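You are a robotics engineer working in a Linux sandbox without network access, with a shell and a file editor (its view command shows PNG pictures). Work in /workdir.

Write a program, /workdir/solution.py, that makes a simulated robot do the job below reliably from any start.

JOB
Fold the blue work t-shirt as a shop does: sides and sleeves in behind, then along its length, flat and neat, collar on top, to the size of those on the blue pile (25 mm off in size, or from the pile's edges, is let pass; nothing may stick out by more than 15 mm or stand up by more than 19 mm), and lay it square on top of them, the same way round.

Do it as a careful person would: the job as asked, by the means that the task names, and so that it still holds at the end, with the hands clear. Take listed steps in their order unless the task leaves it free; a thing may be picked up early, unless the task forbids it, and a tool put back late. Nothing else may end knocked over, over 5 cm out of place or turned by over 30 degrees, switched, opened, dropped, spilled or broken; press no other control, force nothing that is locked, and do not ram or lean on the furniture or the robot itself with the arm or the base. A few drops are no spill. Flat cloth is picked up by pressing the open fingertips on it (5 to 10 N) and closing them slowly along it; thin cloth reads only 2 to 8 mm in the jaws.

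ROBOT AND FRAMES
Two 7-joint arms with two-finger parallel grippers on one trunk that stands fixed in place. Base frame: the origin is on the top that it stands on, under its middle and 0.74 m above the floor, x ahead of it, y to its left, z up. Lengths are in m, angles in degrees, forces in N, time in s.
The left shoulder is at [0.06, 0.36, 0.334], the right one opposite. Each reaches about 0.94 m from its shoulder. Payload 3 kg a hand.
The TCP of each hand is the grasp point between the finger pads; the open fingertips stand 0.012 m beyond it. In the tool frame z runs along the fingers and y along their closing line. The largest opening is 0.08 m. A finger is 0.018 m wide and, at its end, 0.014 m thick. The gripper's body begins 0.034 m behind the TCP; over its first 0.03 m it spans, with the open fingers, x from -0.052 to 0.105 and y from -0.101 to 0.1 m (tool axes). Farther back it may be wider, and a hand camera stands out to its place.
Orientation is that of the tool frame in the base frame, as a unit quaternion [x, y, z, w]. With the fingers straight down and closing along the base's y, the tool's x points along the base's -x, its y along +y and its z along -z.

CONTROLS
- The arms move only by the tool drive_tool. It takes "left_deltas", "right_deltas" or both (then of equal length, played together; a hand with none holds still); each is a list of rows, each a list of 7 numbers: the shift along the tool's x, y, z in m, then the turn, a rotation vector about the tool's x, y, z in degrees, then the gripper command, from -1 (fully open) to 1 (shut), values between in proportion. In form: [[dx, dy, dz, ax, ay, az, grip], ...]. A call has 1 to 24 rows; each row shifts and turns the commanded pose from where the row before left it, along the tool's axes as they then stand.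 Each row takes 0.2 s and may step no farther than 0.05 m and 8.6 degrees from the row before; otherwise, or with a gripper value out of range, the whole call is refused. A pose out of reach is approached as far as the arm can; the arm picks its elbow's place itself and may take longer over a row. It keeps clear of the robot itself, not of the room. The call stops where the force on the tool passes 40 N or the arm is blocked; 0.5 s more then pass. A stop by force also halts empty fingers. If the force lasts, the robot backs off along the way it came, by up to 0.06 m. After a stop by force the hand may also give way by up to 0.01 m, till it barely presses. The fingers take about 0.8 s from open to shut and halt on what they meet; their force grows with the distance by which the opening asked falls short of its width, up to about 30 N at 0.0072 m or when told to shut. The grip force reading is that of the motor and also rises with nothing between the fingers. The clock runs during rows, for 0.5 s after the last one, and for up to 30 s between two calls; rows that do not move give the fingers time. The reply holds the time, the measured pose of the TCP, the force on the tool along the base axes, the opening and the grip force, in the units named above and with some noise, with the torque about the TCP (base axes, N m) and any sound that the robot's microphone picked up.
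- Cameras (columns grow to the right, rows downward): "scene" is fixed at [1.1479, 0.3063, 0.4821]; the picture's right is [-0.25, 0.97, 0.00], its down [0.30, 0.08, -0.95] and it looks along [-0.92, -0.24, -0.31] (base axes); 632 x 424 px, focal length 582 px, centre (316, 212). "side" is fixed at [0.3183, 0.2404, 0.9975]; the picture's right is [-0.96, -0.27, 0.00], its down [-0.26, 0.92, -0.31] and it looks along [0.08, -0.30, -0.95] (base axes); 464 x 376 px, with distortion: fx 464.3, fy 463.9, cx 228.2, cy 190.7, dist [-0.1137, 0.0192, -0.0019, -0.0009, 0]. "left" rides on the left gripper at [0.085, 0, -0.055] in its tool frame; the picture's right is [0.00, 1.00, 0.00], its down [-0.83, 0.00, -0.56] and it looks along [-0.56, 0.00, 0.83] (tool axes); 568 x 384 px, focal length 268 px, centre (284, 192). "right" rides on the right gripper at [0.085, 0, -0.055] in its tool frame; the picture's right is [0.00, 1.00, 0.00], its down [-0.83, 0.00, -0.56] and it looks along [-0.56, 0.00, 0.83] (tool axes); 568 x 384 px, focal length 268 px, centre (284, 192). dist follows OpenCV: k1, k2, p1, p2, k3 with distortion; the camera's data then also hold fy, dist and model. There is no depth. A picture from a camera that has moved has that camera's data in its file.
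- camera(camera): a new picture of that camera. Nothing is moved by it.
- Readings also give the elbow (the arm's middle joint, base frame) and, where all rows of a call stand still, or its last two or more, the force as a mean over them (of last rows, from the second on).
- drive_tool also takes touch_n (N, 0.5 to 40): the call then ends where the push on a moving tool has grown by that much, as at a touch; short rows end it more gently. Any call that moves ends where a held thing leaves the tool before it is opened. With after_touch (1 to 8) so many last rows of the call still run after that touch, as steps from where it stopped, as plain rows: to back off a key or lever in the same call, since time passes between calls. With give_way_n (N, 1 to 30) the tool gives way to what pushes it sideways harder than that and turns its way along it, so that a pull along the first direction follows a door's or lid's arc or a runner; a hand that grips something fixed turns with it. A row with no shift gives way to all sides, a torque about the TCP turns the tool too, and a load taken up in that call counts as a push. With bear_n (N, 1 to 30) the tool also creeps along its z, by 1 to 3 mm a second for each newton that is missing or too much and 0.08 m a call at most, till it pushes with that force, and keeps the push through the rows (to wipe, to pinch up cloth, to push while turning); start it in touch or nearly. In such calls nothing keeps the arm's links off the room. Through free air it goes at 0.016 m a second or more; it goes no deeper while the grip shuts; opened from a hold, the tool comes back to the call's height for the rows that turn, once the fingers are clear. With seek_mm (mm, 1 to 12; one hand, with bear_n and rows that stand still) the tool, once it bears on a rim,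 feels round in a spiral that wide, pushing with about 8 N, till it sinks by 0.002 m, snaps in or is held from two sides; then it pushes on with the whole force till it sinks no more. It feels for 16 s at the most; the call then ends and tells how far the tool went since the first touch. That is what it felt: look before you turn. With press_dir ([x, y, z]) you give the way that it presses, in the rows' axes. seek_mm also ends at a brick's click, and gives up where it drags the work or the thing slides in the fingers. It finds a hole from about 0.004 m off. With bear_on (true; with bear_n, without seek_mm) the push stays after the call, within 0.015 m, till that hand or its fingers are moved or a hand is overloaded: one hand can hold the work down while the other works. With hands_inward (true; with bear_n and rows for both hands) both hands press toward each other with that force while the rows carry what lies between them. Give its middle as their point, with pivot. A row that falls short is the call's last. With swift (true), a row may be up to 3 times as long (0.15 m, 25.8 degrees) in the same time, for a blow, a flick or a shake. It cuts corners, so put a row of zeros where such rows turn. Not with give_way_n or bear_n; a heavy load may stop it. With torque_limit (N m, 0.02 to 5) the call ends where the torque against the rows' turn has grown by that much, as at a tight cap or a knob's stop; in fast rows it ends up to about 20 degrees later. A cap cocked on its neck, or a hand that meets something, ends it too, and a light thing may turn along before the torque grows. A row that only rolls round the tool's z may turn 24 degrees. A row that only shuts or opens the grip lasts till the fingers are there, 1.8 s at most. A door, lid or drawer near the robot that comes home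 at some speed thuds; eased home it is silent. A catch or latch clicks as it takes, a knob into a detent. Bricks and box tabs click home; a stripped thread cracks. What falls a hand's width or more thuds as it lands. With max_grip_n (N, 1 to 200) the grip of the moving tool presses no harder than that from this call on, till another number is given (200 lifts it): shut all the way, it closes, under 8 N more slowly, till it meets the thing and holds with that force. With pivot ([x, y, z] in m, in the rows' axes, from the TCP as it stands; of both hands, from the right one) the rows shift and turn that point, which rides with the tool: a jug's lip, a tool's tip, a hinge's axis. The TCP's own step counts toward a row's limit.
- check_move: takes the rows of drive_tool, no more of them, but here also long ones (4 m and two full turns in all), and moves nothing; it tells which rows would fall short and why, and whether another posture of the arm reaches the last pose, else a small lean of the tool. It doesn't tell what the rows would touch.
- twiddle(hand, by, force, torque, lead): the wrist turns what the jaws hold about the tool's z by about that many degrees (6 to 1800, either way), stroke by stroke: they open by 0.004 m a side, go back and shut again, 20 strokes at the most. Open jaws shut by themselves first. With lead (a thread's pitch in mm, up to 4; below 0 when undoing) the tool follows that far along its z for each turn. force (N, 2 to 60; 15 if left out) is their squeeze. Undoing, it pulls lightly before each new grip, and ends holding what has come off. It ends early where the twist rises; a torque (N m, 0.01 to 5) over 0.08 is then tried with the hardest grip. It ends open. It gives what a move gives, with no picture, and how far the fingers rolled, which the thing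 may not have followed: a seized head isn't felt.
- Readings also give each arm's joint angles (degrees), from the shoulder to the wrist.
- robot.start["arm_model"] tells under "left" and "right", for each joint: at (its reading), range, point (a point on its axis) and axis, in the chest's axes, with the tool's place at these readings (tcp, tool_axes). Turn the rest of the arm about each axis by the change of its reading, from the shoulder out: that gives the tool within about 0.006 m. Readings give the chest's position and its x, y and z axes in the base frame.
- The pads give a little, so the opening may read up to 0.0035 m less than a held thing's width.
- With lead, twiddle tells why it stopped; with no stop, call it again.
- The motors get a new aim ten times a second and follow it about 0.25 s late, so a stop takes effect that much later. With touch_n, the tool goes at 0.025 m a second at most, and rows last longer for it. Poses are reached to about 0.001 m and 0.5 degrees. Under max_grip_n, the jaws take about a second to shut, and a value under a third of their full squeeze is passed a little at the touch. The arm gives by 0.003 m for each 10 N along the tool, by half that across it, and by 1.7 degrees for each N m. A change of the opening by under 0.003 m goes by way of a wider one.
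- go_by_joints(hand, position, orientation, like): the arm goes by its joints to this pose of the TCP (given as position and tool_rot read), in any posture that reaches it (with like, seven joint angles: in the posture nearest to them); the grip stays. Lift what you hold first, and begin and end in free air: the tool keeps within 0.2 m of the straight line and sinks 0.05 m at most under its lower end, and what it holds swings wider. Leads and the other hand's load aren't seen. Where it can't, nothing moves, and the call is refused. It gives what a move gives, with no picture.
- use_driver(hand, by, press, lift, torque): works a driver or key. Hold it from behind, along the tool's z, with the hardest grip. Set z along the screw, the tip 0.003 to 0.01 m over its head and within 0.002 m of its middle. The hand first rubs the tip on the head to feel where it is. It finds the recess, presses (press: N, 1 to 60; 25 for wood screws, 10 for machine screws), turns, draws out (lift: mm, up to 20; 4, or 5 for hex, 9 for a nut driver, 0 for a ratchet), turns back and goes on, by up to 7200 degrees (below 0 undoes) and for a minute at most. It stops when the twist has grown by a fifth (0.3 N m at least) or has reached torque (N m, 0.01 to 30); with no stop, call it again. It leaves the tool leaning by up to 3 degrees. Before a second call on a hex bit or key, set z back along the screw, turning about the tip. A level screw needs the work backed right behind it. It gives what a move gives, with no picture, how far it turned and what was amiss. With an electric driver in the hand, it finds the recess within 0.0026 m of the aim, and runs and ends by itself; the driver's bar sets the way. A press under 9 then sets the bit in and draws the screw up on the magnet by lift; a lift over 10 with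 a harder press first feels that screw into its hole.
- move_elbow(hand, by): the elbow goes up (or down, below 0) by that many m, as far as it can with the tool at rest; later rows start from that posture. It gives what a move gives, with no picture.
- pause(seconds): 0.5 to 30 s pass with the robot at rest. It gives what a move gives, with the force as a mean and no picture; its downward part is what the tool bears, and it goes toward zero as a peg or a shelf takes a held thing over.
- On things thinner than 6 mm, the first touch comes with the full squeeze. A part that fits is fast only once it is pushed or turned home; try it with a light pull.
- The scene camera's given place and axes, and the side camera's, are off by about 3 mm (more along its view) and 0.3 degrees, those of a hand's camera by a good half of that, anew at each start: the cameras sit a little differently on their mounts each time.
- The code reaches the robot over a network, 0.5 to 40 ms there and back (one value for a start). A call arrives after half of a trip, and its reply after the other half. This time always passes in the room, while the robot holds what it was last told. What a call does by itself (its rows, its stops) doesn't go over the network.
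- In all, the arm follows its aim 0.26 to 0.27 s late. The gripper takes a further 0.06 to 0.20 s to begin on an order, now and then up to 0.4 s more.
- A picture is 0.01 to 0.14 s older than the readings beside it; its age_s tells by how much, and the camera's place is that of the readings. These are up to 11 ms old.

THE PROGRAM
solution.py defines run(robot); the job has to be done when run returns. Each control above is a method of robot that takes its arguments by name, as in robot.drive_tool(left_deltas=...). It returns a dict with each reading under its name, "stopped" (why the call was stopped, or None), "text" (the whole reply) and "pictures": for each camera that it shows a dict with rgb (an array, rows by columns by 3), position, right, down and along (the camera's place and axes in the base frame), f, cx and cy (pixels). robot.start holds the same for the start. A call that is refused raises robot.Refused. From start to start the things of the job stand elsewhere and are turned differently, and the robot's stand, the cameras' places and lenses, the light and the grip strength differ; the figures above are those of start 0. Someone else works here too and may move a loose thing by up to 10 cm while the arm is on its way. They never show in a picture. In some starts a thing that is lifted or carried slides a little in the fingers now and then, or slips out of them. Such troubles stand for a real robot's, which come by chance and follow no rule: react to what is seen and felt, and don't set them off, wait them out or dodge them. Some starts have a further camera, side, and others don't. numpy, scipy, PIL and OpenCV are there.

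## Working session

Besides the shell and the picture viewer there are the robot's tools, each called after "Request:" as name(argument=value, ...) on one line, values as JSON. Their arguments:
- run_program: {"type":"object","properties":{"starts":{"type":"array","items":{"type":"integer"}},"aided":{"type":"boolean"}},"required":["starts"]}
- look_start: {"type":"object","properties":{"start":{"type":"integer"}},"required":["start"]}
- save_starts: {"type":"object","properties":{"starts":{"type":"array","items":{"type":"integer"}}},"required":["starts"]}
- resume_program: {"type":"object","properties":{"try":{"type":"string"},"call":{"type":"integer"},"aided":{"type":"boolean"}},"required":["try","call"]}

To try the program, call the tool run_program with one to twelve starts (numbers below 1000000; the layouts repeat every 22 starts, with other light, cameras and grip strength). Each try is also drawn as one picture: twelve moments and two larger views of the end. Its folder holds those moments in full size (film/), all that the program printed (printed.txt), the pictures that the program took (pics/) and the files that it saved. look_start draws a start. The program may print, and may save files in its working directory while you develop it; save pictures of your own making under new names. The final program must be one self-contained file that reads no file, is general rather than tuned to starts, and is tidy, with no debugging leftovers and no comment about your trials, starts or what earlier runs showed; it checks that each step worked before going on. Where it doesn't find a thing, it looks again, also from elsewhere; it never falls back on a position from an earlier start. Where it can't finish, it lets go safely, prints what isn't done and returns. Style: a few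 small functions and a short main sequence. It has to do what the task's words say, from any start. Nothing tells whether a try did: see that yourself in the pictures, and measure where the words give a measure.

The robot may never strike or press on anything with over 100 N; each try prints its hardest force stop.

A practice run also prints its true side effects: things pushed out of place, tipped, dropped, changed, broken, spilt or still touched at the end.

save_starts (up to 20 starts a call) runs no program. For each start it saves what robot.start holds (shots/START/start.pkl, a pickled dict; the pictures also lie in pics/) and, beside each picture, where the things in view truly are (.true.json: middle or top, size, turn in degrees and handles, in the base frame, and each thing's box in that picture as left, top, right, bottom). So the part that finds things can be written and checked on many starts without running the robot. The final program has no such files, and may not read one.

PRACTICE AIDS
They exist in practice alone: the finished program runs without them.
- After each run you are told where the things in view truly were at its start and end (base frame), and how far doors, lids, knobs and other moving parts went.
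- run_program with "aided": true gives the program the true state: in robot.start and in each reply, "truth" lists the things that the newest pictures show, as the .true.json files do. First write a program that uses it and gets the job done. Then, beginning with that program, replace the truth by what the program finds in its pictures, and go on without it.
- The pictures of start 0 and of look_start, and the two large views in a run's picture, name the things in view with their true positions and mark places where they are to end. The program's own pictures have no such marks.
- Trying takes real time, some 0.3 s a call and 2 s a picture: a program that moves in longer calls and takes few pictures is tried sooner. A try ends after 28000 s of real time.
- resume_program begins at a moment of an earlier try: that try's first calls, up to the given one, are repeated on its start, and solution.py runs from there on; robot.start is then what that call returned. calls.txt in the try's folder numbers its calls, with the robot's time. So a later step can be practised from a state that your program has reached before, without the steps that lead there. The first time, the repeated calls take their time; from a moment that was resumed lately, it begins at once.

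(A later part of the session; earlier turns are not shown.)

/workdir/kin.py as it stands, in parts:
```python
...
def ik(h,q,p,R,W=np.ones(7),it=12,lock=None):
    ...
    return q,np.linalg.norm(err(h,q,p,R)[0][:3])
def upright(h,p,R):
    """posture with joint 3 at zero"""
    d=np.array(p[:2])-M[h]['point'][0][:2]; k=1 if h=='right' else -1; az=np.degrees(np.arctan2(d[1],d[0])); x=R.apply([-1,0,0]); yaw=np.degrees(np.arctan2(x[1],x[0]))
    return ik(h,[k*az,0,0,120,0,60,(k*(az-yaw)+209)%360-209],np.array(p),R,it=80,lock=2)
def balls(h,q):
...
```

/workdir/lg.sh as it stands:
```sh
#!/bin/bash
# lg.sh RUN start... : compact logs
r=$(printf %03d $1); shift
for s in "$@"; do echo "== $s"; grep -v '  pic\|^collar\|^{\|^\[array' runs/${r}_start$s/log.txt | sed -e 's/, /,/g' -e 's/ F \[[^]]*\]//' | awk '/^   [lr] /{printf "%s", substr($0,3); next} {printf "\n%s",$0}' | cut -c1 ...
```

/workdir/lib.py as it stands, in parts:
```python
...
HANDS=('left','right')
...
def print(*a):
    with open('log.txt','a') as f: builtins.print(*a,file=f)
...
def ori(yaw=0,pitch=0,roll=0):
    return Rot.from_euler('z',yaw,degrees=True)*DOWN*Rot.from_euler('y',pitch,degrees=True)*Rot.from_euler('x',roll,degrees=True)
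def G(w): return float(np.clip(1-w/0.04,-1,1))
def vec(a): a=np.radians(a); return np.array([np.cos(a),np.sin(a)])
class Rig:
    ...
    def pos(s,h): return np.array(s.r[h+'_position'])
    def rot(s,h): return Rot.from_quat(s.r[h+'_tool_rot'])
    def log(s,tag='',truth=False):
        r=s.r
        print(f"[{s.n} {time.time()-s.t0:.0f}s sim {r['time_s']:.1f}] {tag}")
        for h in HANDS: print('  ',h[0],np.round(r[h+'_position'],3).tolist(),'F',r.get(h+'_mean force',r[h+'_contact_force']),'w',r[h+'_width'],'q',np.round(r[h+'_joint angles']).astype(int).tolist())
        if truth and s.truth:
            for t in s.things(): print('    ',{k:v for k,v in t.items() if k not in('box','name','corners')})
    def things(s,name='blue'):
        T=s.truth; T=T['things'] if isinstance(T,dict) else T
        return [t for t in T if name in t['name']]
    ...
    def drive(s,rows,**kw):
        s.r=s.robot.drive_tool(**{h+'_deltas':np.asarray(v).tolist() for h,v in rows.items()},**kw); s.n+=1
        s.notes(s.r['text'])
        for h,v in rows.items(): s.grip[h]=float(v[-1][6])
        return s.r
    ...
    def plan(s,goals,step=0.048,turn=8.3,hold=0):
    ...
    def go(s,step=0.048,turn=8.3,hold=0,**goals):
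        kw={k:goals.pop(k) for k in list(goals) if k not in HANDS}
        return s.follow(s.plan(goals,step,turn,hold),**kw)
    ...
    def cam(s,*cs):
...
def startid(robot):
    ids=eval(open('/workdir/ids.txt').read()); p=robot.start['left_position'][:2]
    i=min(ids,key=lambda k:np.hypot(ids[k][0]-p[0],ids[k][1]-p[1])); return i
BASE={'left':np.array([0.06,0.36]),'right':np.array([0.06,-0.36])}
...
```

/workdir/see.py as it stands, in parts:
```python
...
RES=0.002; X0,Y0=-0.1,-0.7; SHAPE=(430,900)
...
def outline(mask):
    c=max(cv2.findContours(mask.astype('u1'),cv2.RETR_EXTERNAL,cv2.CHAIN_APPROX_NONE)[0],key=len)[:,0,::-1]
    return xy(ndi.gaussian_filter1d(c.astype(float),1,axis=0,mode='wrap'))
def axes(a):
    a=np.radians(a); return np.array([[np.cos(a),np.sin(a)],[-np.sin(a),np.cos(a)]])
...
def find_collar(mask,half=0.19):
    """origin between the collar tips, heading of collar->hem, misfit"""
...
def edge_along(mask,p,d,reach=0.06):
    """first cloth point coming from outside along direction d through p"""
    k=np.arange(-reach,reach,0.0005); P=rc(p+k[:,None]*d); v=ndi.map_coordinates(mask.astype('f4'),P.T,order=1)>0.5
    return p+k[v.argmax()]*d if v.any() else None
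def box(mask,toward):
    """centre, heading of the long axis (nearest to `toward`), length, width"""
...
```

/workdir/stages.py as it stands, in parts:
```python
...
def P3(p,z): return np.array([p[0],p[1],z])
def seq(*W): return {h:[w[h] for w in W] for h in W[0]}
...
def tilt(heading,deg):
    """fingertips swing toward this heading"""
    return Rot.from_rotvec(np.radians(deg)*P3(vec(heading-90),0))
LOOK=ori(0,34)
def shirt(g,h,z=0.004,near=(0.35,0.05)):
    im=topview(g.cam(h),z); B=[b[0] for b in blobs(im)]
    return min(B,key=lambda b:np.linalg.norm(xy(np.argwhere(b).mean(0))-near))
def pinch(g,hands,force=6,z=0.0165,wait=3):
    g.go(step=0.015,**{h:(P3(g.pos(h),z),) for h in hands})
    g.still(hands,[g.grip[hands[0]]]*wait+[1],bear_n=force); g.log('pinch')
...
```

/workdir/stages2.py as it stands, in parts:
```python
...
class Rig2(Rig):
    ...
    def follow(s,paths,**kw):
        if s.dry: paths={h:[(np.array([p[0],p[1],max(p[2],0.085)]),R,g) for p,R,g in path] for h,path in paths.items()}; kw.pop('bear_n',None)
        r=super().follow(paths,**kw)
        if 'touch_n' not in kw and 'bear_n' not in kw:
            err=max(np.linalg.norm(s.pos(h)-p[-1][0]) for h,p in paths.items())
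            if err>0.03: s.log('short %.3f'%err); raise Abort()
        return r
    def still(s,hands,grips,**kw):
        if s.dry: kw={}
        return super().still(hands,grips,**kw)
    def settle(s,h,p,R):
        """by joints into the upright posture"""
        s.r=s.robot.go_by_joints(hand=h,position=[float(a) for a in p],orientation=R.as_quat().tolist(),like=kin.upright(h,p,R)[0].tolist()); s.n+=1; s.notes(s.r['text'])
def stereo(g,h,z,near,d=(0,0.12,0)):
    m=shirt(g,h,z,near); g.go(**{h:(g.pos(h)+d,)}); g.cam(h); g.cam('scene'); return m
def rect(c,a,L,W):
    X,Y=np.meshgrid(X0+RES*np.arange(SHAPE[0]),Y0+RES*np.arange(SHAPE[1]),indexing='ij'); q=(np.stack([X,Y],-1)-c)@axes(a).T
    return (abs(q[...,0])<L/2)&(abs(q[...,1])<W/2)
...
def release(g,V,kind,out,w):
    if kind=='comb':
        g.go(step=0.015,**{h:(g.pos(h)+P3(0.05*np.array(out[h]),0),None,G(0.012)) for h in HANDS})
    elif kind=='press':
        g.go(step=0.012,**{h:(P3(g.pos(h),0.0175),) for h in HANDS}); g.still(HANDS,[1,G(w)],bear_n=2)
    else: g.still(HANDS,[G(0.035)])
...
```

```bash
cd /workdir && cat > stages3.py <<'E'
from stages2 import Rig2,Abort,stereo,rect,release,P3,seq,tilt,LOOK,shirt,pinch
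from lib import *
from see import *
def pose(p,z,yaw,*leans):
    R=ori(yaw)
    for a,d in leans: R=tilt(a,d)*R
    return P3(p,z),R
def s_slide(g,V):
    g.settle('left',[0.40,0.58,0.42],LOOK); g.settle('right',[0.42,0.05,0.45],LOOK); g.cam('left'); g.pile=g.things('folded')[0]
    for k in range(3):
        m=shirt(g,'right'); o,a,e=find_collar(m); print('collar',o,a,e); A=axes(a)
        if g.dry and k: sh=np.round(d*A[0]/RES).astype(int); return np.roll(m,sh,(0,1)),o+sh*RES,a
        def clear(d,r): return np.linalg.norm(o+np.array([0.045+d,0.135])@A-BASE['left'])>r
        if clear(0,0.30): return m,o,a
        d=next(d for d in np.arange(0,0.3,0.005) if clear(d,0.325)); print('slide',d)
        loc={'left':np.array([0.215,0.11]),'right':np.array([0.16,-0.19])}
        def at(h,z): return (P3(o+loc[h]@A,z),ori(a+45 if h=='left' else a+70),1)
        g.go(**{h:[at(h,0.14),at(h,0.032)] for h in HANDS}); g.log('over')
        if not g.dry:
            for h in HANDS: g.drive({h:[[0,0,0.005,0,0,0,1]]*5},touch_n=2)
        paths=g.plan({h:(g.pos(h)+P3(d*A[0],0),) for h in HANDS},step=0.018)
        paths={h:[(g.pos(h),g.rot(h),1)]+p for h,p in paths.items()}
        g.follow(paths,bear_n=3); g.log('slid')
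        g.go(left=[(g.pos('left')+[0,0,0.08],),([0.55,0.36,0.2],ori(-70),G(V['w']))],right=[(g.pos('right')+[0,0,0.08],),([0.40,0.05,0.36],LOOK,G(V['w']))])
def s_shoulders(g,V,m,o,a):
    A=axes(a); S={'left':V['sl'],'right':-V['sr']}
    P={h:edge_along(m,o+np.array([0.033,s])@A,A[0])+V['inset']*A[0] for h,s in S.items()}; print(P)
    K={'left':1,'right':-1}; op=G(V['w'])
    if V.get('reset'): g.settle('left',*pose(P['left']+[0.05,0],0.12,a-90))
    g.go(**{h:[(*pose(P[h]+[0.03,0],0.1,a-90*K[h]),op),(P3(P[h],0.035),)] for h in HANDS})
    pinch(g,HANDS)
    span=np.linalg.norm(P['left']-P['right']); c=(P['left']+P['right'])/2
    def both(c,z,a,ll=0,lr=0): return {h:pose(np.array(c)+K[h]*span/2*vec(a+90),z,a-90*K[h],(a,l)) for h,l in (('left',ll),('right',lr))}
    g.go(**seq(both(c+[0.05,-0.03],0.1,a),both([0.42,0.04],0.4,20,0,10),both([0.32,0.05],0.69,V['al'],0,40)),hold=2); g.log('hang'); g.cam('scene')
    u=vec(V['al']); c=np.array([0.32,0.05])
    g.go(**seq(both(c-0.07*u,0.6,V['al'],-10,35),both(c-0.31*u,0.34,V['al'],-25,5))); g.log('laid'); g.cam('scene')
    g.still(['left'],[G(0.05)]); p=g.pos('right')
    g.go(right=[(p+[0.02,-0.03,-0.02],),pose([0.53,-0.36],0.22,180)],left=[(g.pos('left')+[-0.01,0.04,0.09],),([0.47,0.12,0.40],LOOK,G(V['w']))]); g.log('let go')
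    return c+(span/2)*vec(V['al']-90)
def s_hem(g,V,c):
    m=shirt(g,'left'); u=vec(V['al']); n=vec(V['al']-90)
    if g.dry: m=rect([0.35,-0.12],V['al'],0.45,0.36)
    if V.get('sweep'):
        C=outline(m); C=C[C[:,1]>0]; tip=C[np.argmax(C@n+2*C@u)]; p=tip-0.004*n-0.022*u; print('tip',tip)
        g.go(left=[(P3(p,0.1),ori(10),1),(P3(p,0.03),)]); g.go(step=0.01,left=(P3(p,0.0165),))
        g.go(step=0.02,bear_n=2,left=(P3(p+V['sweep']*n,0.0165),)); g.log('swept')
        g.go(left=[(g.pos('left')+[0,0,0.05],),([0.5,0.12,0.3],LOOK,G(V['w']))]); m2=shirt(g,'left'); m=m if g.dry else m2
    for k in range(40):
        if edge_along(m,c+0.015*n,-u,0.15) is not None: break
        c=c-0.005*n
    p=edge_along(m,c,-u,0.15)-V['inset']*u; print('hem',p)
    g.go(left=[(P3(p,0.1),ori(V['al']-90)),(P3(p,0.035),)]); pinch(g,['left'])
def line(x,z,half,pitch=0,y=0): return {'left':pose([x,y+half],z,0,(180,pitch)),'right':pose([x,y-half],z,180,(180,pitch))}
def s_sides(g,V):
    half=min(0.28,np.linalg.norm(g.pos('left')-g.pos('right'))/2); ym=(g.pos('left')[1]+g.pos('right')[1])/2; yc=V['yc']
    g.go(**seq(line(0.52,0.22,half,0,ym),line(0.50,0.54,0.30,5,yc))); g.log('line up')
    g.drive({'left':[[0,0.005,0,0,0,0,1]]*10,'right':[[0,0.005,0,0,0,0,1]]*10},touch_n=V.get('T',4)); g.log('taut')
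    half=(g.pos('left')[1]-g.pos('right')[1])/2; print('half',half)
    h=V.get('h',0.26); xb=V.get('xb',0.225); xf=V.get('xf',0.48)
    g.go(**seq(line(0.37,h+0.15,half,25,yc),line(xb,h,half,42,yc)),step=0.04); g.log('near')
    g.go(**seq(line(xb+0.12,0.15,half,22,yc),line(xf,0.022,half,0,yc)),step=0.035); g.log('down')
    release(g,V,V.get('rel','open'),{'left':[0,1],'right':[0,-1]},0.05)
    g.go(right=[(g.pos('right')+[0,-0.015,0.05],),pose([0.6,-0.36],0.2,90)+(G(V['w5']),)],left=[(g.pos('left')+[0,0.015,0.05],),([0.44,yc+0.06,0.42],LOOK,G(V['w5']))])
    m=stereo(g,'left',0.008,(0.33,yc),(0,-0.12,0))
    return rect([0.34,yc-0.02],90,0.7,0.28) if g.dry else m
def pair(P):
    def at(dy,z,pitch=0,side=0,spread=0): return {'right':pose(P[0]+[0,dy],z,0,(180,pitch-spread),(90,side)),'left':pose(P[1]+[0,dy],z,0,(180,pitch+spread),(90,side))}
    return at
def approach(g,at,spread):
    W=at(0,0.15,0,0,spread); g.settle('left',*W['left']); g.settle('right',*W['right']); g.log('settled'); g.go(**seq(at(0,0.04,0,0,spread)))
def survey(g,y):
    g.go(right=[(g.pos('right')+[0,0.015,0.06],),([0.3,min(y+0.08,0.1),0.2],),([0.40,min(y-0.0,0.0)+0.05,0.38],LOOK,G(0.05))],left=[(g.pos('left')+[0,0.015,0.06],),([0.6,y+0.2,0.15],),([0.68,max(y+0.3,0.36),0.2],ori(0,10),G(0.05))]); g.log('survey')
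    return stereo(g,'right',0.015,(0.33,y),(0,-0.11,0))
def s_roll(g,V,m):
    c,a,L,W=box(m,90); A=axes(a); print('strip',c,a,L,W); Lc=0.37; sp=10*(V['in5']>0.035)
    def fold(f,first=True):
        P=[edge_along(m,f+k*W/2*A[1],-k*A[1])-k*V['in5']*A[1] for k in (1,-1)]; at=pair(P); print('M',P)
        if first: approach(g,at,sp)
        else: g.go(**seq(at(0,0.08,0,0,sp),at(0,0.04,0,0,sp)))
        pinch(g,HANDS,z=0.02,force=V.get('f5',6)); return at
    if V['mode']=='hinge':
        Lh=L-Lc-0.02; H=V['H']; at=fold(c+(Lc-L/2)*A[0])
        ly=np.linspace(0,Lh,300); ly=ly[np.argmin(abs(ly+np.sqrt(H*H+2*H*0.6*ly)-Lh))]+1e-4; off=ly+0.6*ly*np.arccosh(1+H/(0.6*ly)); top=-min(H,0.28); end=top+Lh+off; print('lying',ly,'end',end)
        g.go(step=0.04,**seq(at(top,H+0.012,20+sp,0,sp))); g.log('top'); g.cam('scene')
        g.go(step=0.035,**seq(at(end-H*0.9-0.01,H*0.9,20,0,sp),at(end,0.035,15+sp/2,0,sp))); g.log('down')
    else:
        at=fold(c+(L/2-0.17)*A[0])
        g.go(step=0.04,**seq(at(-0.15,0.175,5,0,sp))); g.go(step=0.035,**seq(at(0,0.035,5,0,sp))); release(g,V,'open',None,0); g.go(**{h:(g.pos(h)+[0,0,0.05],None,G(V['w5'])) for h in HANDS}); g.cam('scene')
        at=fold(c+(Lc-L/2)*A[0],False); d=2*(L-Lc-0.17)
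        g.go(step=0.035,**seq(at(0,0.06,5,0,sp),at(d-0.03,0.06,15,0,sp),at(d,0.035,15,0,sp))); g.log('down')
    release(g,V,V.get('rel5','open'),{h:[0,1] for h in HANDS},V['w5'])
    y=g.pos('left')[1]-0.18; m=survey(g,y)
    return rect([0.34,y],90,0.37,0.28) if g.dry else m
def s_beta(g,V,m):
    c,a,L,W=box(m,90); A=axes(a); print('strip',c,a,L,W)
    P=[edge_along(m,c-(L/2-0.03)*A[0]+k*(W/2-V['in5'])*A[1],A[0])+0.018*A[0] for k in (1,-1)]; print(P); y=P[0][1]; sp=10*(V['in5']>0.035)
    def at(Y,z,pitch=0,sl=0,sr=0): return {'left':pose([P[0][0],Y+P[0][1]-y],z,0,(180,pitch-sp),(90,sl)),'right':pose([P[1][0],Y+P[1][1]-y],z,0,(180,pitch+sp),(90,sr))}
    W=at(y,0.15,5); g.settle('right',*W['right']); g.settle('left',*W['left']); g.go(**seq(at(y,0.04,5))); pinch(g,HANDS,z=0.02)
    g.go(**seq(at(-0.15,0.35,10),at(-0.2,0.67,10,-35,10))); g.log('top'); g.cam('scene')
    g.go(step=0.04,**seq(at(0.12,0.35,20))); g.log('mid'); g.cam('scene')
    g.go(step=0.035,**seq(at(-0.19,0.04,10))); g.log('down'); release(g,V,'open',None,0)
    g.go(left=[(g.pos('left')+[0,-0.015,0.06],),([0.3,-0.05,0.25],),([0.40,0.0,0.38],LOOK,G(0.05))],right=[(g.pos('right')+[0,-0.015,0.06],),([0.6,-0.3,0.15],),([0.68,-0.4,0.2],ori(0,10),G(0.05))])
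    stereo(g,'left',0.015,(0.33,0),(0,0.11,0))
def s_drag(g,V,m):
    C=outline(m); x0,x1=np.percentile(C[C[:,1]>C[:,1].max()-0.1,0],[2,98]); y=C[:,1].max()-0.02
    if y>0.25: return
    P=[edge_along(m,np.array([x,y]),np.array([0,-1.]))-[0,V.get('in6',0.012)] for x in (x0+0.025,x1-0.025)]; print('M',P)
    at=pair(P); g.go(**seq(at(0,0.15),at(0,0.045))); pinch(g,HANDS,z=0.025,wait=4); d=min(0.3,0.4-y)
    g.go(step=0.035,**seq(at(0.03,0.08,10,10),at(d-0.03,0.08,20,15),at(d,0.04,20,15))); g.log('dragged')
    release(g,V,V.get('rel6','open'),{h:[0,1] for h in HANDS},0.05); survey(g,g.pos('left')[1]-0.18)
E
cat > exp13.py <<'E'
import sys,traceback; sys.path.insert(0,'/workdir')
from stages3 import *
DRY=True
D=dict(w=0.05,inset=0.012,w5=0.06,in5=0.02,mode='hinge',yc=0.06,sl=0.15,sr=0.135,al=100)
VAR={0:dict(H=0.30,yc=0.08),1:dict(H=0.30,yc=0.08,in5=0.04,w5=0.08,f5=9,rel='comb',rel5='press',rel6='comb',sweep=0.06),
     2:dict(H=0.25,rel='press',rel5='comb',sweep=0.06),3:dict(H=0.25,in5=0.04,w5=0.08,f5=9,rel='comb',rel6='press'),
     4:dict(H=0.20,yc=0.03,rel='comb',rel5='press',sweep=0.08),6:dict(H=0.20,yc=0.03,in5=0.034,rel='press',rel5='comb'),
     7:dict(H=0.15,yc=0.0,rel='comb',rel5='comb',sweep=0.06),8:dict(H=0.15,yc=0.0,in5=0.03,rel5='press'),
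     9:dict(mode='track',yc=-0.03,rel='comb',sweep=0.06),10:dict(mode='track',yc=-0.03,in5=0.03,rel='press',rel5='comb'),
     11:dict(mode='beta',in5=0.025,rel='comb',sweep=0.06),16:dict(mode='beta',in5=0.04,rel='press')}
def run(robot):
    g=Rig2(robot); g.dry=DRY; V={**D,**VAR[startid(robot)]}; print(V)
    try:
        s_hem(g,V,s_shoulders(g,V,*s_slide(g,V))); m=s_sides(g,V)
        if V['mode']=='beta': s_beta(g,V,m)
        else: s_drag(g,V,s_roll(g,V,m))
    except Exception: print(traceback.format_exc())
E
cp exp13.py solution.py; for i in 1 4 7 9 16; do python3 fitk.py $i; done; ./lg.sh 999 1 16 | cut -c1-200;  ./lg.sh 999 4 7 9 | grep '??\|==\|Err'
```

```text
== 1

slide 0.095
[5 0s sim 7.3] over l [0.413,0.221,0.085] w 0.003 q [-8,6,27,159,-10,15,28] r [0.16,0.05,0.085] w 0.003 q [58,10,17,152,-9,18,59]
[6 0s sim 9.4] slid l [0.479,0.153,0.085] w 0.003 q [-1,17,24,143,-17,23,38] r [0.227,-0.018,0.085] w 0.003 q [48,6,14,159,-5,15,43]
[11 1s sim 18.2] pinch l [0.389,0.301,0.085] w 0.003 q [-16,0,26,167,-1,12,-125] r [0.184,0.104,0.085] w 0.003 q [60,17,13,141,-10,23,38]
    ?? {'backl': '-0.051  row14','postl': '0.002  row21'}  [[0.18,0.03,0.69],[0.46,0.07,0.69]]
[12 1s sim 23.5] hang l [0.18,0.025,0.69] w 0.003 q [-32,-51,37,82,41,134,35] r [0.46,0.075,0.69] w 0.003 q [58,0,-22,76,36,85,-151]
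    ?? {'backl': '-0.064  row6','postl': '-0.087  row6'}  [[0.23,-0.28,0.34],[0.51,-0.23,0.34]]
[14 1s sim 26.4] laid l [0.233,-0.28,0.34] w 0.003 q [-38,-79,75,108,94,84,42] r [0.514,-0.231,0.34] w 0.003 q [45,-15,-29,132,-3,60,-172]
    ?? {'backl': '-0.051  row0','postl': '-0.029  row0'}  [[0.23,-0.28,0.34]]
    ?? {'backl': '-0.055  row1','postl': '-0.070  row3'}  [[0.47,0.12,0.4],[0.53,-0.36,0.22]]
[17 1s sim 30.2] let go l [0.47,0.12,0.4] w 0.05 q [-86,-44,84,97,41,123,-5] r [0.53,-0.36,0.22] w 0.003 q [38,-5,-38,141,-4,43,-177]
tip [0.48587349 0.13175637]
    ?? {'postl': '-0.051  row7'}  [[0.49,0.11,0.08]]
    ?? {'postl': '-0.051  row0'}  [[0.49,0.11,0.08]]
    ?? {'postl': '-0.048  row0'}  [[0.54,0.12,0.08]]
[21 1s sim 36.9] swept l [0.545,0.12,0.085] w 0.003 q [-81,-71,104,122,80,69,-9] r [0.53,-0.36,0.22] w 0.003 q [38,-5,-38,141,-4,43,-177]
    ?? {'postl': '-0.025  row0'}  [[0.5,0.12,0.3]]
hem [0.45322611 0.11512385]
    ?? {'postl': '-0.049  row5'}  [[0.45,0.12,0.08]]
    ?? {'postl': '-0.049  row0'}  [[0.45,0.12,0.08]]
    ?? {'postl': '-0.049  row0'}  [[0.45,0.12,0.08]]
[26 1s sim 44.1] pinch l [0.453,0.115,0.085] w 0.003 q [-65,-69,101,137,83,67,-8] r [0.53,-0.36,0.22] w 0.003 q [38,-5,-38,141,-4,43,-177]
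    ?? {'postl': '-0.049  row0'}  [[0.5,0.38,0.54],[0.5,-0.22,0.54]]
[27 1s sim 47.4] line up l [0.5,0.38,0.54] w 0.003 q [-86,-42,54,103,31,107,-33] r [0.5,-0.22,0.54] w 0.003 q [44,-14,-23,101,-4,96,-158]
[28 1s sim 49.9] taut l [0.5,0.43,0.54] w 0.003 q [-90,-38,55,102,28,105,-36] r [0.5,-0.27,0.54] w 0.003 q [42,-17,-25,103,-6,97,-162]
half 0.35000000000000003
    ?? {'postl': '0.000  row11'}  [[0.22,0.43,0.26],[0.22,-0.27,0.26]]
[29 1s sim 52.8] near l [0.225,0.43,0.26] w 0.003 q [-70,-59,58,161,19,98,-49] r [0.225,-0.27,0.26] w 0.003 q [40,-36,-24,162,3,91,-156]
    ?? {'postl': '0.006  row0'}  [[0.48,0.43,0.08],[0.48,-0.27,0.08]]
[30 1s sim 55.7] down l [0.48,0.43,0.085] w 0.003 q [-112,-35,112,146,62,37,-53] r [0.48,-0.27,0.085] w 0.003 q [43,12,-27,150,17,20,-180]
strip [0.341 0.059] 90.0 0.6980000000000002 0.278
M [array([0.2415,0.08  ]),array([0.4405,0.08  ])]
[38 1s sim 66.0] settled l [0.44,0.08,0.15] w 0.08 q [35,8,0,137,8,44,29] r [0.242,0.08,0.15] w 0.08 q [68,5,0,144,-20,28,86]
[41 1s sim 70.3] pinch l [0.44,0.08,0.085] w 0.003 q [35,17,0,137,10,35,27] r [0.242,0.08,0.085] w 0.003 q [69,16,-2,143,-27,20,92]
lying 0.005250501672240806 end 0.04982061524697828
[42 1s sim 73.0] top l [0.44,-0.2,0.312] w 0.003 q [41,48,11,52,22,107,52] r [0.242,-0.2,0.312] w 0.003 q [48,-47,-14,160,2,82,39]
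[44 1s sim 76.3] down l [0.44,0.13,0.085] w 0.003 q [28,22,-1,128,16,59,15] r [0.242,0.13,0.085] w 0.003 q [67,22,1,130,16,33,54]
[47 2s sim 82.0] survey l [0.68,0.36,0.2] w 0.05 q [11,26,-13,101,6,64,-4] r [0.4,-0.0,0.38] w 0.05 q [52,6,-15,104,21,99,35]
M [array([0.227 ,0.1225]),array([0.455 ,0.1225])]
[54 2s sim 89.4] pinch l [0.455,0.122,0.085] w 0.003 q [33,14,-2,145,1,21,30] r [0.227,0.122,0.085] w 0.003 q [68,20,2,135,-2,25,72]
    ?? {'arms': '0.011 4-6 row11'}  [[0.45,0.41,0.08],[0.23,0.41,0.08]]
[55 2s sim 92.3] dragged l [0.455,0.409,0.085] w 0.003 q [18,14,-20,143,-14,45,13] r [0.227,0.409,0.085] w 0.003 q [63,60,16,68,14,47,59]
    ?? {'arms': '0.009 4-6 row3'} short 0.002 [[0.45,0.46,0.08],[0.23,0.46,0.08]]
    ?? {'arms': '-0.035 4-6 row7','postr': '0.005  row1'} short 0.267 [[0.68,0.58,0.2],[0.4,0.05,0.38]]
[57 2s sim 97.5] survey l [0.68,0.578,0.2] w 0.05 q [-4,33,-18,91,7,67,-23] r [0.4,0.05,0.38] w 0.05 q [48,63,-75,13,96,140,50]
    ?? {} short 0.175 [[0.4,-0.06,0.38]]

== 16

slide 0.14
    ?? {'limr': '0.015 q4 row11'}  [[0.37,0.18,0.08],[0.22,-0.09,0.08]]
[5 0s sim 7.5] over l [0.372,0.179,0.085] w 0.003 q [-13,4,40,163,-12,14,64] r [0.222,-0.087,0.085] w 0.003 q [48,-2,12,170,2,11,7]
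    ?? {'limr': '0.018 q4 row0'}  [[0.5,0.13,0.08],[0.35,-0.13,0.08]]
[6 0s sim 10.2] slid l [0.504,0.133,0.085] w 0.003 q [-7,22,31,136,-25,27,71] r [0.354,-0.133,0.085] w 0.003 q [37,4,1,161,0,15,-13]
[11 1s sim 20.0] pinch l [0.361,0.224,0.085] w 0.003 q [-25,0,50,168,2,12,-86] r [0.261,-0.043,0.085] w 0.003 q [46,5,11,160,-4,15,-11]
    ?? {'backl': '-0.052  row13','postl': '0.001  row20'}  [[0.18,0.03,0.69],[0.46,0.07,0.69]]
[12 1s sim 25.1] hang l [0.18,0.025,0.69] w 0.003 q [-37,-53,36,81,44,137,32] r [0.46,0.075,0.69] w 0.003 q [55,0,-19,76,36,85,-151]
    ?? {'backl': '-0.059  row6','postl': '-0.081  row6'}  [[0.23,-0.28,0.34],[0.51,-0.23,0.34]]
[14 1s sim 28.0] laid l [0.233,-0.28,0.34] w 0.003 q [-39,-85,72,108,98,89,42] r [0.514,-0.231,0.34] w 0.003 q [41,-15,-26,132,-2,60,-173]
    ?? {'backl': '-0.048  row0','postl': '-0.027  row0'}  [[0.23,-0.28,0.34]]
    ?? {'backl': '-0.052  row1','postl': '-0.074  row4'}  [[0.47,0.12,0.4],[0.53,-0.36,0.22]]
[17 1s sim 31.8] let go l [0.47,0.12,0.4] w 0.05 q [-87,-51,80,96,45,127,-9] r [0.53,-0.36,0.22] w 0.003 q [34,-4,-35,141,-4,43,-177]
hem [0.45326411 0.11513055]
    ?? {'postl': '-0.054  row5'}  [[0.45,0.12,0.08]]
    ?? {'postl': '-0.053  row0'}  [[0.45,0.12,0.08]]
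    ?? {'postl': '-0.053  row0'}  [[0.45,0.12,0.08]]
[21 1s sim 37.5] pinch l [0.453,0.115,0.085] w 0.003 q [-63,-78,99,137,88,76,-9] r [0.53,-0.36,0.22] w 0.003 q [34,-4,-35,141,-4,43,-177]
    ?? {'postl': '-0.055  row1'}  [[0.5,0.36,0.54],[0.5,-0.24,0.54]]
[22 1s sim 40.6] line up l [0.5,0.36,0.54] w 0.003 q [-91,-49,54,102,37,111,-36] r [0.5,-0.24,0.54] w 0.003 q [40,-15,-21,102,-4,97,-161]
[23 1s sim 43.1] taut l [0.5,0.41,0.54] w 0.003 q [-95,-46,55,102,34,109,-40] r [0.5,-0.29,0.54] w 0.003 q [38,-17,-24,104,-6,97,-165]
half 0.3500000000000001
    ?? {'postl': '-0.017  row11','selfl': '0.018  row11'}  [[0.22,0.41,0.26],[0.22,-0.29,0.26]]
[24 1s sim 46.0] near l [0.225,0.41,0.26] w 0.003 q [-71,-67,63,160,24,103,-53] r [0.225,-0.29,0.26] w 0.003 q [35,-37,-23,162,1,92,-159]
    ?? {'postl': '-0.012  row0'}  [[0.48,0.41,0.08],[0.48,-0.29,0.08]]
[25 1s sim 48.9] down l [0.48,0.41,0.085] w 0.003 q [-100,-55,103,145,77,55,-57] r [0.48,-0.29,0.085] w 0.003 q [39,12,-26,151,16,19,-182]
    ?? {'postl': '0.012  row4'}  [[0.44,0.12,0.42],[0.6,-0.36,0.2]]
strip [0.341 0.039] 90.0 0.6980000000000002 0.278
    ?? joints left {'arms': '0.017 7-0'}
    ?? {'arms': '0.016 7-0 row0'}  [[0.24,-0.29,0.08],[0.44,-0.29,0.09]]
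    ?? {'arms': '0.019 7-0 row0'}  [[0.24,-0.29,0.08],[0.44,-0.29,0.08]]
    ?? {'arms': '0.019 7-0 row0'}  [[0.24,-0.29,0.08],[0.44,-0.29,0.08]]
[37 1s sim 65.0] pinch l [0.242,-0.292,0.085] w 0.003 q [75,40,0,98,-7,41,81] r [0.44,-0.292,0.085] w 0.003 q [9,9,0,149,4,37,6]
    ?? {'arms': '0.007 6-4 row5'}  [[0.24,-0.2,0.67],[0.44,-0.2,0.67]]
[38 1s sim 68.5] top l [0.242,-0.2,0.67] w 0.003 q [70,-9,-1,91,13,65,67] r [0.44,-0.2,0.67] w 0.003 q [14,-3,0,69,18,130,21]
[40 1s sim 71.6] mid l [0.242,0.12,0.35] w 0.003 q [60,-43,-10,153,1,76,53] r [0.44,0.12,0.35] w 0.003 q [32,25,16,81,15,95,46]
[42 1s sim 75.1] down l [0.242,-0.19,0.085] w 0.003 q [74,28,-3,121,2,32,70] r [0.44,-0.19,0.085] w 0.003 q [17,15,5,140,9,45,15]

== 4
    ?? {'backl': '-0.052  row14','postl': '0.002  row21'}  [[0.18,0.03,0.69],[0.46,0.07,0.69]]
    ?? {'backl': '-0.063  row6','postl': '-0.087  row6'}  [[0.23,-0.28,0.34],[0.51,-0.23,0.34]]
    ?? {'backl': '-0.051  row0','postl': '-0.029  row0'}  [[0.23,-0.28,0.34]]
    ?? {'backl': '-0.055  row1','postl': '-0.071  row3'}  [[0.47,0.12,0.4],[0.53,-0.36,0.22]]
    ?? {'postl': '-0.052  row7'}  [[0.49,0.11,0.08]]
    ?? {'postl': '-0.052  row0'}  [[0.49,0.11,0.08]]
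    ?? {'postl': '-0.048  row0'}  [[0.56,0.12,0.08]]
    ?? {'postl': '-0.028  row0'}  [[0.5,0.12,0.3]]
    ?? {'postl': '-0.051  row5'}  [[0.45,0.12,0.08]]
    ?? {'postl': '-0.051  row0'}  [[0.45,0.12,0.08]]
    ?? {'postl': '-0.051  row0'}  [[0.45,0.12,0.08]]
    ?? {'postl': '-0.051  row0'}  [[0.5,0.33,0.54],[0.5,-0.27,0.54]]
    ?? {'postl': '-0.028  row11','selfl': '0.009  row11'}  [[0.22,0.38,0.26],[0.22,-0.32,0.26]]
    ?? {'postl': '-0.025  row0','selfl': '0.015  row0'}  [[0.48,0.38,0.08],[0.48,-0.32,0.08]]
    ?? {'postl': '0.020  row7'}  [[0.44,0.09,0.42],[0.6,-0.36,0.2]]
    ?? {'arms': '0.011 0-7 row16'}  [[0.46,0.31,0.08],[0.22,0.31,0.08]]
    ?? {'arms': '0.011 0-7 row0'}  [[0.46,0.31,0.08],[0.22,0.31,0.08]]
    ?? {'arms': '0.011 0-7 row0'}  [[0.46,0.31,0.08],[0.22,0.31,0.08]]
    ?? {'arms': '0.004 4-6 row1'}  [[0.68,0.43,0.2],[0.4,0.05,0.38]]
== 7
    ?? {'backl': '-0.052  row13','postl': '0.001  row20'}  [[0.18,0.03,0.69],[0.46,0.07,0.69]]
    ?? {'backl': '-0.062  row6','postl': '-0.085  row6'}  [[0.23,-0.28,0.34],[0.51,-0.23,0.34]]
    ?? {'backl': '-0.050  row0','postl': '-0.028  row0'}  [[0.23,-0.28,0.34]]
    ?? {'backl': '-0.054  row1','postl': '-0.072  row3'}  [[0.47,0.12,0.4],[0.53,-0.36,0.22]]
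    ?? {'postl': '-0.054  row7'}  [[0.49,0.11,0.08]]
    ?? {'postl': '-0.054  row0'}  [[0.49,0.11,0.08]]
    ?? {'postl': '-0.052  row0'}  [[0.54,0.12,0.08]]
    ?? {'postl': '-0.032  row0'}  [[0.5,0.12,0.3]]
    ?? {'postl': '-0.052  row5'}  [[0.45,0.12,0.08]]
    ?? {'postl': '-0.052  row0'}  [[0.45,0.12,0.08]]
    ?? {'postl': '-0.052  row0'}  [[0.45,0.12,0.08]]
    ?? {'postl': '-0.053  row1'}  [[0.5,0.3,0.54],[0.5,-0.3,0.54]]
    ?? {'postl': '-0.036  row11','selfl': '0.001  row11','backr': '0.018  row11'}  [[0.22,0.35,0.26],[0.22,-0.35,0.26]]
    ?? {'postl': '-0.034  row0','selfl': '0.008  row0'}  [[0.48,0.35,0.08],[0.48,-0.35,0.08]]
    ?? {'postl': '0.018  row0'}  [[0.48,0.4,0.08],[0.48,-0.4,0.08]]
    ?? {'postl': '0.002  row3'}  [[0.44,0.06,0.42],[0.6,-0.36,0.2]]
    ?? {'limr': '0.019 q4 row5'}  [[0.46,-0.15,0.16],[0.22,-0.15,0.16]]
    ?? {'arms': '-0.000 0-7 row15','postr': '0.012  row17'}  [[0.46,0.38,0.08],[0.22,0.38,0.08]]
    ?? {'arms': '0.003 0-7 row0','postr': '0.007  row3'} short 0.015 [[0.46,0.43,0.08],[0.22,0.43,0.08]]
    ?? {'arms': '-0.039 4-6 row6','postr': '0.007  row0','limr': '0.019 q4 row2'} short 0.224 [[0.68,0.55,0.2],[0.4,0.05,0.38]]
    ?? {'limr': '0.019 q4 row0'} short 0.172 [[0.4,-0.06,0.38]]
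== 9
    ?? {'backl': '-0.052  row13','postl': '0.001  row20'}  [[0.18,0.03,0.69],[0.46,0.07,0.69]]
    ?? {'backl': '-0.062  row6','postl': '-0.084  row6'}  [[0.23,-0.28,0.34],[0.51,-0.23,0.34]]
    ?? {'backl': '-0.050  row0','postl': '-0.028  row0'}  [[0.23,-0.28,0.34]]
    ?? {'backl': '-0.054  row1','postl': '-0.073  row3'}  [[0.47,0.12,0.4],[0.53,-0.36,0.22]]
    ?? {'postl': '-0.055  row7'}  [[0.49,0.11,0.08]]
    ?? {'postl': '-0.055  row0'}  [[0.49,0.11,0.08]]
    ?? {'postl': '-0.052  row0'}  [[0.54,0.12,0.08]]
    ?? {'postl': '-0.034  row0'}  [[0.5,0.12,0.3]]
    ?? {'postl': '-0.052  row5'}  [[0.45,0.12,0.08]]
    ?? {'postl': '-0.052  row0'}  [[0.45,0.12,0.08]]
    ?? {'postl': '-0.052  row0'}  [[0.45,0.12,0.08]]
    ?? {'postl': '-0.054  row1'}  [[0.5,0.27,0.54],[0.5,-0.33,0.54]]
    ?? {'postl': '-0.053  row11','selfl': '0.001  row11','backr': '0.010  row11'}  [[0.22,0.32,0.26],[0.22,-0.38,0.26]]
    ?? {'postl': '-0.050  row0','selfl': '0.008  row0'}  [[0.48,0.32,0.08],[0.48,-0.38,0.08]]
    ?? {'postl': '-0.011  row0'}  [[0.48,0.37,0.08],[0.48,-0.43,0.08]]
    ?? {'postl': '-0.014  row3'}  [[0.44,0.03,0.42],[0.6,-0.36,0.2]]
    ?? {'arms': '0.015 4-6 row11'}  [[0.46,0.28,0.08],[0.22,0.28,0.08]]
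    ?? {'arms': '0.015 4-6 row0'}  [[0.46,0.28,0.08],[0.22,0.28,0.08]]
    ?? {'arms': '0.007 4-6 row1'}  [[0.68,0.4,0.2],[0.4,0.05,0.38]]
```

```bash
cd /workdir && python3 - <<'E'
s=open('kin.py').read()
s=s.replace("def upright(h,p,R):","def upright(h,p,R,q1=None):").replace("    return ik(h,[k*az,0,0,120","    if q1 is not None: return ik(h,[q1,0,k*az-q1,140,0,40,(k*(az-yaw)+209)%360-209],np.array(p),R,it=80,lock=0)\n    return ik(h,[k*az,0,0,120")
open('kin.py','w').write(s)
s=open('stages2.py').read()
s=s.replace("def settle(s,h,p,R):","def settle(s,h,p,R,q1=None):").replace("kin.upright(h,p,R)","kin.upright(h,p,R,q1)")
open('stages2.py','w').write(s)
s=open('stages3.py').read()
s=s.replace("g.settle('left',[0.40,0.58,0.42],LOOK); g.settle('right',[0.42,0.05,0.45],LOOK); g.cam('left'); g.pile=g.things('folded')[0]","g.settle('left',[0.5,0.38,0.25],ori(-30),V['q1']); g.settle('right',[0.42,0.05,0.45],LOOK)")
s=s.replace("([0.55,0.36,0.2],ori(-70),G(V['w']))","([0.5,0.36,0.2],ori(-70),G(V['w']))")
s=s.replace("([0.3,min(y+0.08,0.1),0.2],),([0.40,min(y-0.0,0.0)+0.05,0.38],LOOK,G(0.05))","([0.3,min(y+0.08,0.1),0.2],),([0.40,min(y-0.0,0.0)+0.05,0.38],LOOK,G(0.05))")
s=s.replace("d=min(0.3,0.4-y)","d=min(0.28,0.36-y)").replace("(g.pos('right')+[0,0.015,0.06],),([0.3,min","(g.pos('right')+[0,0.0,0.06],),([0.3,min")
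open('stages3.py','w').write(s)
s=open('exp13.py').read()
s=s.replace("al=100)","al=100,q1=65)")
open('exp13.py','w').write(s)
E
cp exp13.py solution.py; for i in 1 4 7 9 16; do python3 fitk.py $i; done; ./lg.sh 999 1 | cut -c1-200;  ./lg.sh 999 4 7 9 16 | grep '??\|==\|Err'
```

```text
== 1

slide 0.095
[4 0s sim 7.1] over l [0.413,0.221,0.085] w 0.003 q [81,10,-53,158,28,17,1] r [0.16,0.05,0.085] w 0.003 q [58,10,17,152,-9,18,59]
[5 0s sim 9.2] slid l [0.479,0.153,0.085] w 0.003 q [75,22,-44,142,35,27,1] r [0.227,-0.018,0.085] w 0.003 q [48,6,14,159,-5,15,43]
[10 1s sim 18.0] pinch l [0.389,0.301,0.085] w 0.003 q [95,-23,-100,162,-61,26,-83] r [0.184,0.104,0.085] w 0.003 q [60,17,13,141,-10,23,38]
[11 1s sim 23.3] hang l [0.18,0.025,0.69] w 0.003 q [57,-23,8,87,4,116,76] r [0.46,0.075,0.69] w 0.003 q [59,0,-23,76,36,85,-151]
[13 1s sim 26.2] laid l [0.233,-0.28,0.34] w 0.003 q [59,9,16,115,0,32,84] r [0.514,-0.231,0.34] w 0.003 q [45,-15,-29,132,-3,60,-172]
[16 1s sim 30.0] let go l [0.47,0.12,0.4] w 0.05 q [37,5,-14,101,14,106,23] r [0.53,-0.36,0.22] w 0.003 q [38,-5,-38,141,-4,43,-177]
tip [0.48587349 0.13175637]
[20 1s sim 36.7] swept l [0.545,0.12,0.085] w 0.003 q [38,24,-11,129,9,28,30] r [0.53,-0.36,0.22] w 0.003 q [38,-5,-38,141,-4,43,-177]
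hem [0.45322611 0.11512385]
[25 1s sim 43.9] pinch l [0.453,0.115,0.085] w 0.003 q [42,15,-9,144,6,22,37] r [0.53,-0.36,0.22] w 0.003 q [38,-5,-38,141,-4,43,-177]
[26 1s sim 47.2] line up l [0.5,0.38,0.54] w 0.003 q [29,-19,-25,105,-7,97,4] r [0.5,-0.22,0.54] w 0.003 q [44,-14,-23,101,-4,96,-158]
[27 1s sim 49.7] taut l [0.5,0.43,0.54] w 0.003 q [27,-18,-29,104,-9,97,-1] r [0.5,-0.27,0.54] w 0.003 q [42,-17,-26,103,-6,97,-162]
half 0.35000000000000003
    ?? {'backl': '0.006  row11'}  [[0.22,0.43,0.26],[0.22,-0.27,0.26]]
[28 1s sim 52.6] near l [0.225,0.43,0.26] w 0.003 q [17,-39,-30,161,-19,98,5] r [0.225,-0.27,0.26] w 0.003 q [40,-36,-24,162,3,91,-156]
    ?? {'backl': '0.017  row0'}  [[0.48,0.43,0.08],[0.48,-0.27,0.08]]
[29 1s sim 55.5] down l [0.48,0.43,0.085] w 0.003 q [27,13,-33,151,21,20,-24] r [0.48,-0.27,0.085] w 0.003 q [43,12,-28,150,17,20,-180]
strip [0.341 0.059] 90.0 0.6980000000000002 0.278
M [array([0.2415,0.08  ]),array([0.4405,0.08  ])]
[37 1s sim 65.8] settled l [0.44,0.08,0.15] w 0.08 q [35,8,0,137,8,44,29] r [0.242,0.08,0.15] w 0.08 q [68,5,0,144,-20,28,86]
[40 1s sim 70.1] pinch l [0.44,0.08,0.085] w 0.003 q [35,17,0,137,10,35,27] r [0.242,0.08,0.085] w 0.003 q [69,16,-2,143,-27,20,92]
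lying 0.005250501672240806 end 0.04982061524697828
[41 1s sim 72.8] top l [0.44,-0.2,0.312] w 0.003 q [41,48,11,52,22,107,52] r [0.242,-0.2,0.312] w 0.003 q [48,-47,-14,160,2,82,39]
[43 1s sim 76.1] down l [0.44,0.13,0.085] w 0.003 q [28,22,-1,128,16,59,15] r [0.242,0.13,0.085] w 0.003 q [67,22,1,130,16,33,54]
[46 1s sim 81.8] survey l [0.68,0.36,0.2] w 0.05 q [11,26,-13,101,6,64,-4] r [0.4,-0.0,0.38] w 0.05 q [52,6,-15,104,21,99,35]
M [array([0.227 ,0.1225]),array([0.455 ,0.1225])]
[53 2s sim 89.2] pinch l [0.455,0.122,0.085] w 0.003 q [33,14,-2,145,1,21,30] r [0.227,0.122,0.085] w 0.003 q [68,20,2,135,-2,25,72]
    ?? {'arms': '0.012 0-7 row9'}  [[0.45,0.37,0.08],[0.23,0.37,0.08]]
[54 2s sim 91.7] dragged l [0.455,0.368,0.085] w 0.003 q [21,14,-17,142,-12,46,16] r [0.227,0.368,0.085] w 0.003 q [60,52,18,83,16,41,56]
    ?? {'arms': '0.010 4-6 row4'}  [[0.45,0.42,0.08],[0.23,0.42,0.08]]
    ?? {'arms': '0.004 4-6 row1'}  [[0.68,0.54,0.2],[0.4,0.05,0.38]]
[56 2s sim 96.7] survey l [0.68,0.538,0.2] w 0.05 q [-1,31,-17,94,7,66,-20] r [0.4,0.05,0.38] w 0.05 q [28,12,15,97,20,98,41]

== 4
    ?? {'backl': '0.009  row11'}  [[0.22,0.38,0.26],[0.22,-0.32,0.26]]
    ?? {'arms': '0.011 0-7 row16'}  [[0.46,0.31,0.08],[0.22,0.31,0.08]]
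    ?? {'arms': '0.011 0-7 row0'}  [[0.46,0.31,0.08],[0.22,0.31,0.08]]
    ?? {'arms': '0.011 0-7 row0'}  [[0.46,0.31,0.08],[0.22,0.31,0.08]]
    ?? {'arms': '0.007 4-6 row1'}  [[0.68,0.43,0.2],[0.4,0.05,0.38]]
== 7
    ?? {'backl': '0.015  row11','backr': '0.018  row11'}  [[0.22,0.35,0.26],[0.22,-0.35,0.26]]
    ?? {'limr': '0.019 q4 row5'}  [[0.46,-0.15,0.16],[0.22,-0.15,0.16]]
    ?? {'arms': '-0.000 0-7 row15','postr': '0.012  row17'}  [[0.46,0.38,0.08],[0.22,0.38,0.08]]
    ?? {'arms': '0.003 0-7 row0','postr': '0.007  row3'} short 0.015 [[0.46,0.43,0.08],[0.22,0.43,0.08]]
    ?? {'arms': '-0.040 4-6 row6','postr': '0.008  row0','limr': '0.020 q4 row2'} short 0.228 [[0.68,0.55,0.2],[0.4,0.05,0.38]]
    ?? {'limr': '0.020 q4 row0'} short 0.173 [[0.4,-0.06,0.38]]
== 9
    ?? {'backl': '-0.047  row12','postl': '-0.013  row20'}  [[0.18,0.03,0.69],[0.46,0.07,0.69]]
    ?? {'backl': '-0.043  row7','postl': '-0.083  row5'}  [[0.23,-0.28,0.34],[0.51,-0.23,0.34]]
    ?? {'backl': '-0.035  row0','postl': '-0.027  row0'}  [[0.23,-0.28,0.34]]
    ?? {'backl': '-0.037  row1','postl': '-0.079  row7'}  [[0.47,0.12,0.4],[0.53,-0.36,0.22]]
    ?? {'postl': '-0.054  row7'}  [[0.49,0.11,0.08]]
    ?? {'postl': '-0.054  row0'}  [[0.49,0.11,0.08]]
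    ?? {'postl': '-0.051  row0'}  [[0.54,0.12,0.08]]
    ?? {'postl': '-0.046  row1'}  [[0.5,0.12,0.3]]
    ?? {'postl': '-0.059  row5','liml': '0.011 q2 row5'}  [[0.45,0.12,0.08]]
    ?? {'postl': '-0.059  row0','liml': '0.011 q2 row0'}  [[0.45,0.12,0.08]]
    ?? {'postl': '-0.059  row0','liml': '0.011 q2 row0'}  [[0.45,0.12,0.08]]
    ?? {'postl': '-0.054  row1','liml': '0.014 q2 row0'}  [[0.5,0.27,0.54],[0.5,-0.33,0.54]]
    ?? {'postl': '-0.055  row11','selfl': '-0.002  row11','backr': '0.010  row11'}  [[0.22,0.32,0.26],[0.22,-0.38,0.26]]
    ?? {'postl': '-0.052  row0','selfl': '0.005  row0'}  [[0.48,0.32,0.08],[0.48,-0.38,0.08]]
    ?? {'postl': '-0.044  row0','liml': '0.018 q2 row4'}  [[0.48,0.37,0.08],[0.48,-0.43,0.08]]
    ?? {'postl': '-0.045  row5'}  [[0.44,0.03,0.42],[0.6,-0.36,0.2]]
    ?? {'postl': '-0.009  row0'}  [[0.44,-0.09,0.42]]
    ?? {'arms': '0.015 4-6 row11'}  [[0.46,0.28,0.08],[0.22,0.28,0.08]]
    ?? {'arms': '0.015 4-6 row0'}  [[0.46,0.28,0.08],[0.22,0.28,0.08]]
    ?? {'arms': '0.010 4-6 row1'}  [[0.68,0.4,0.2],[0.4,0.05,0.38]]
== 16
    ?? {'limr': '0.015 q4 row8'}  [[0.37,0.18,0.08],[0.22,-0.09,0.08]]
    ?? {'limr': '0.018 q4 row0'}  [[0.5,0.13,0.08],[0.35,-0.13,0.08]]
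    ?? {'backl': '0.006  row11'}  [[0.22,0.41,0.26],[0.22,-0.29,0.26]]
    ?? {'backl': '0.017  row0'}  [[0.48,0.41,0.08],[0.48,-0.29,0.08]]
    ?? joints left {'arms': '0.017 7-0'}
    ?? {'arms': '0.016 7-0 row0'}  [[0.24,-0.29,0.08],[0.44,-0.29,0.09]]
    ?? {'arms': '0.019 7-0 row0'}  [[0.24,-0.29,0.08],[0.44,-0.29,0.08]]
    ?? {'arms': '0.019 7-0 row0'}  [[0.24,-0.29,0.08],[0.44,-0.29,0.08]]
    ?? {'arms': '0.007 6-4 row5'}  [[0.24,-0.2,0.67],[0.44,-0.2,0.67]]
```

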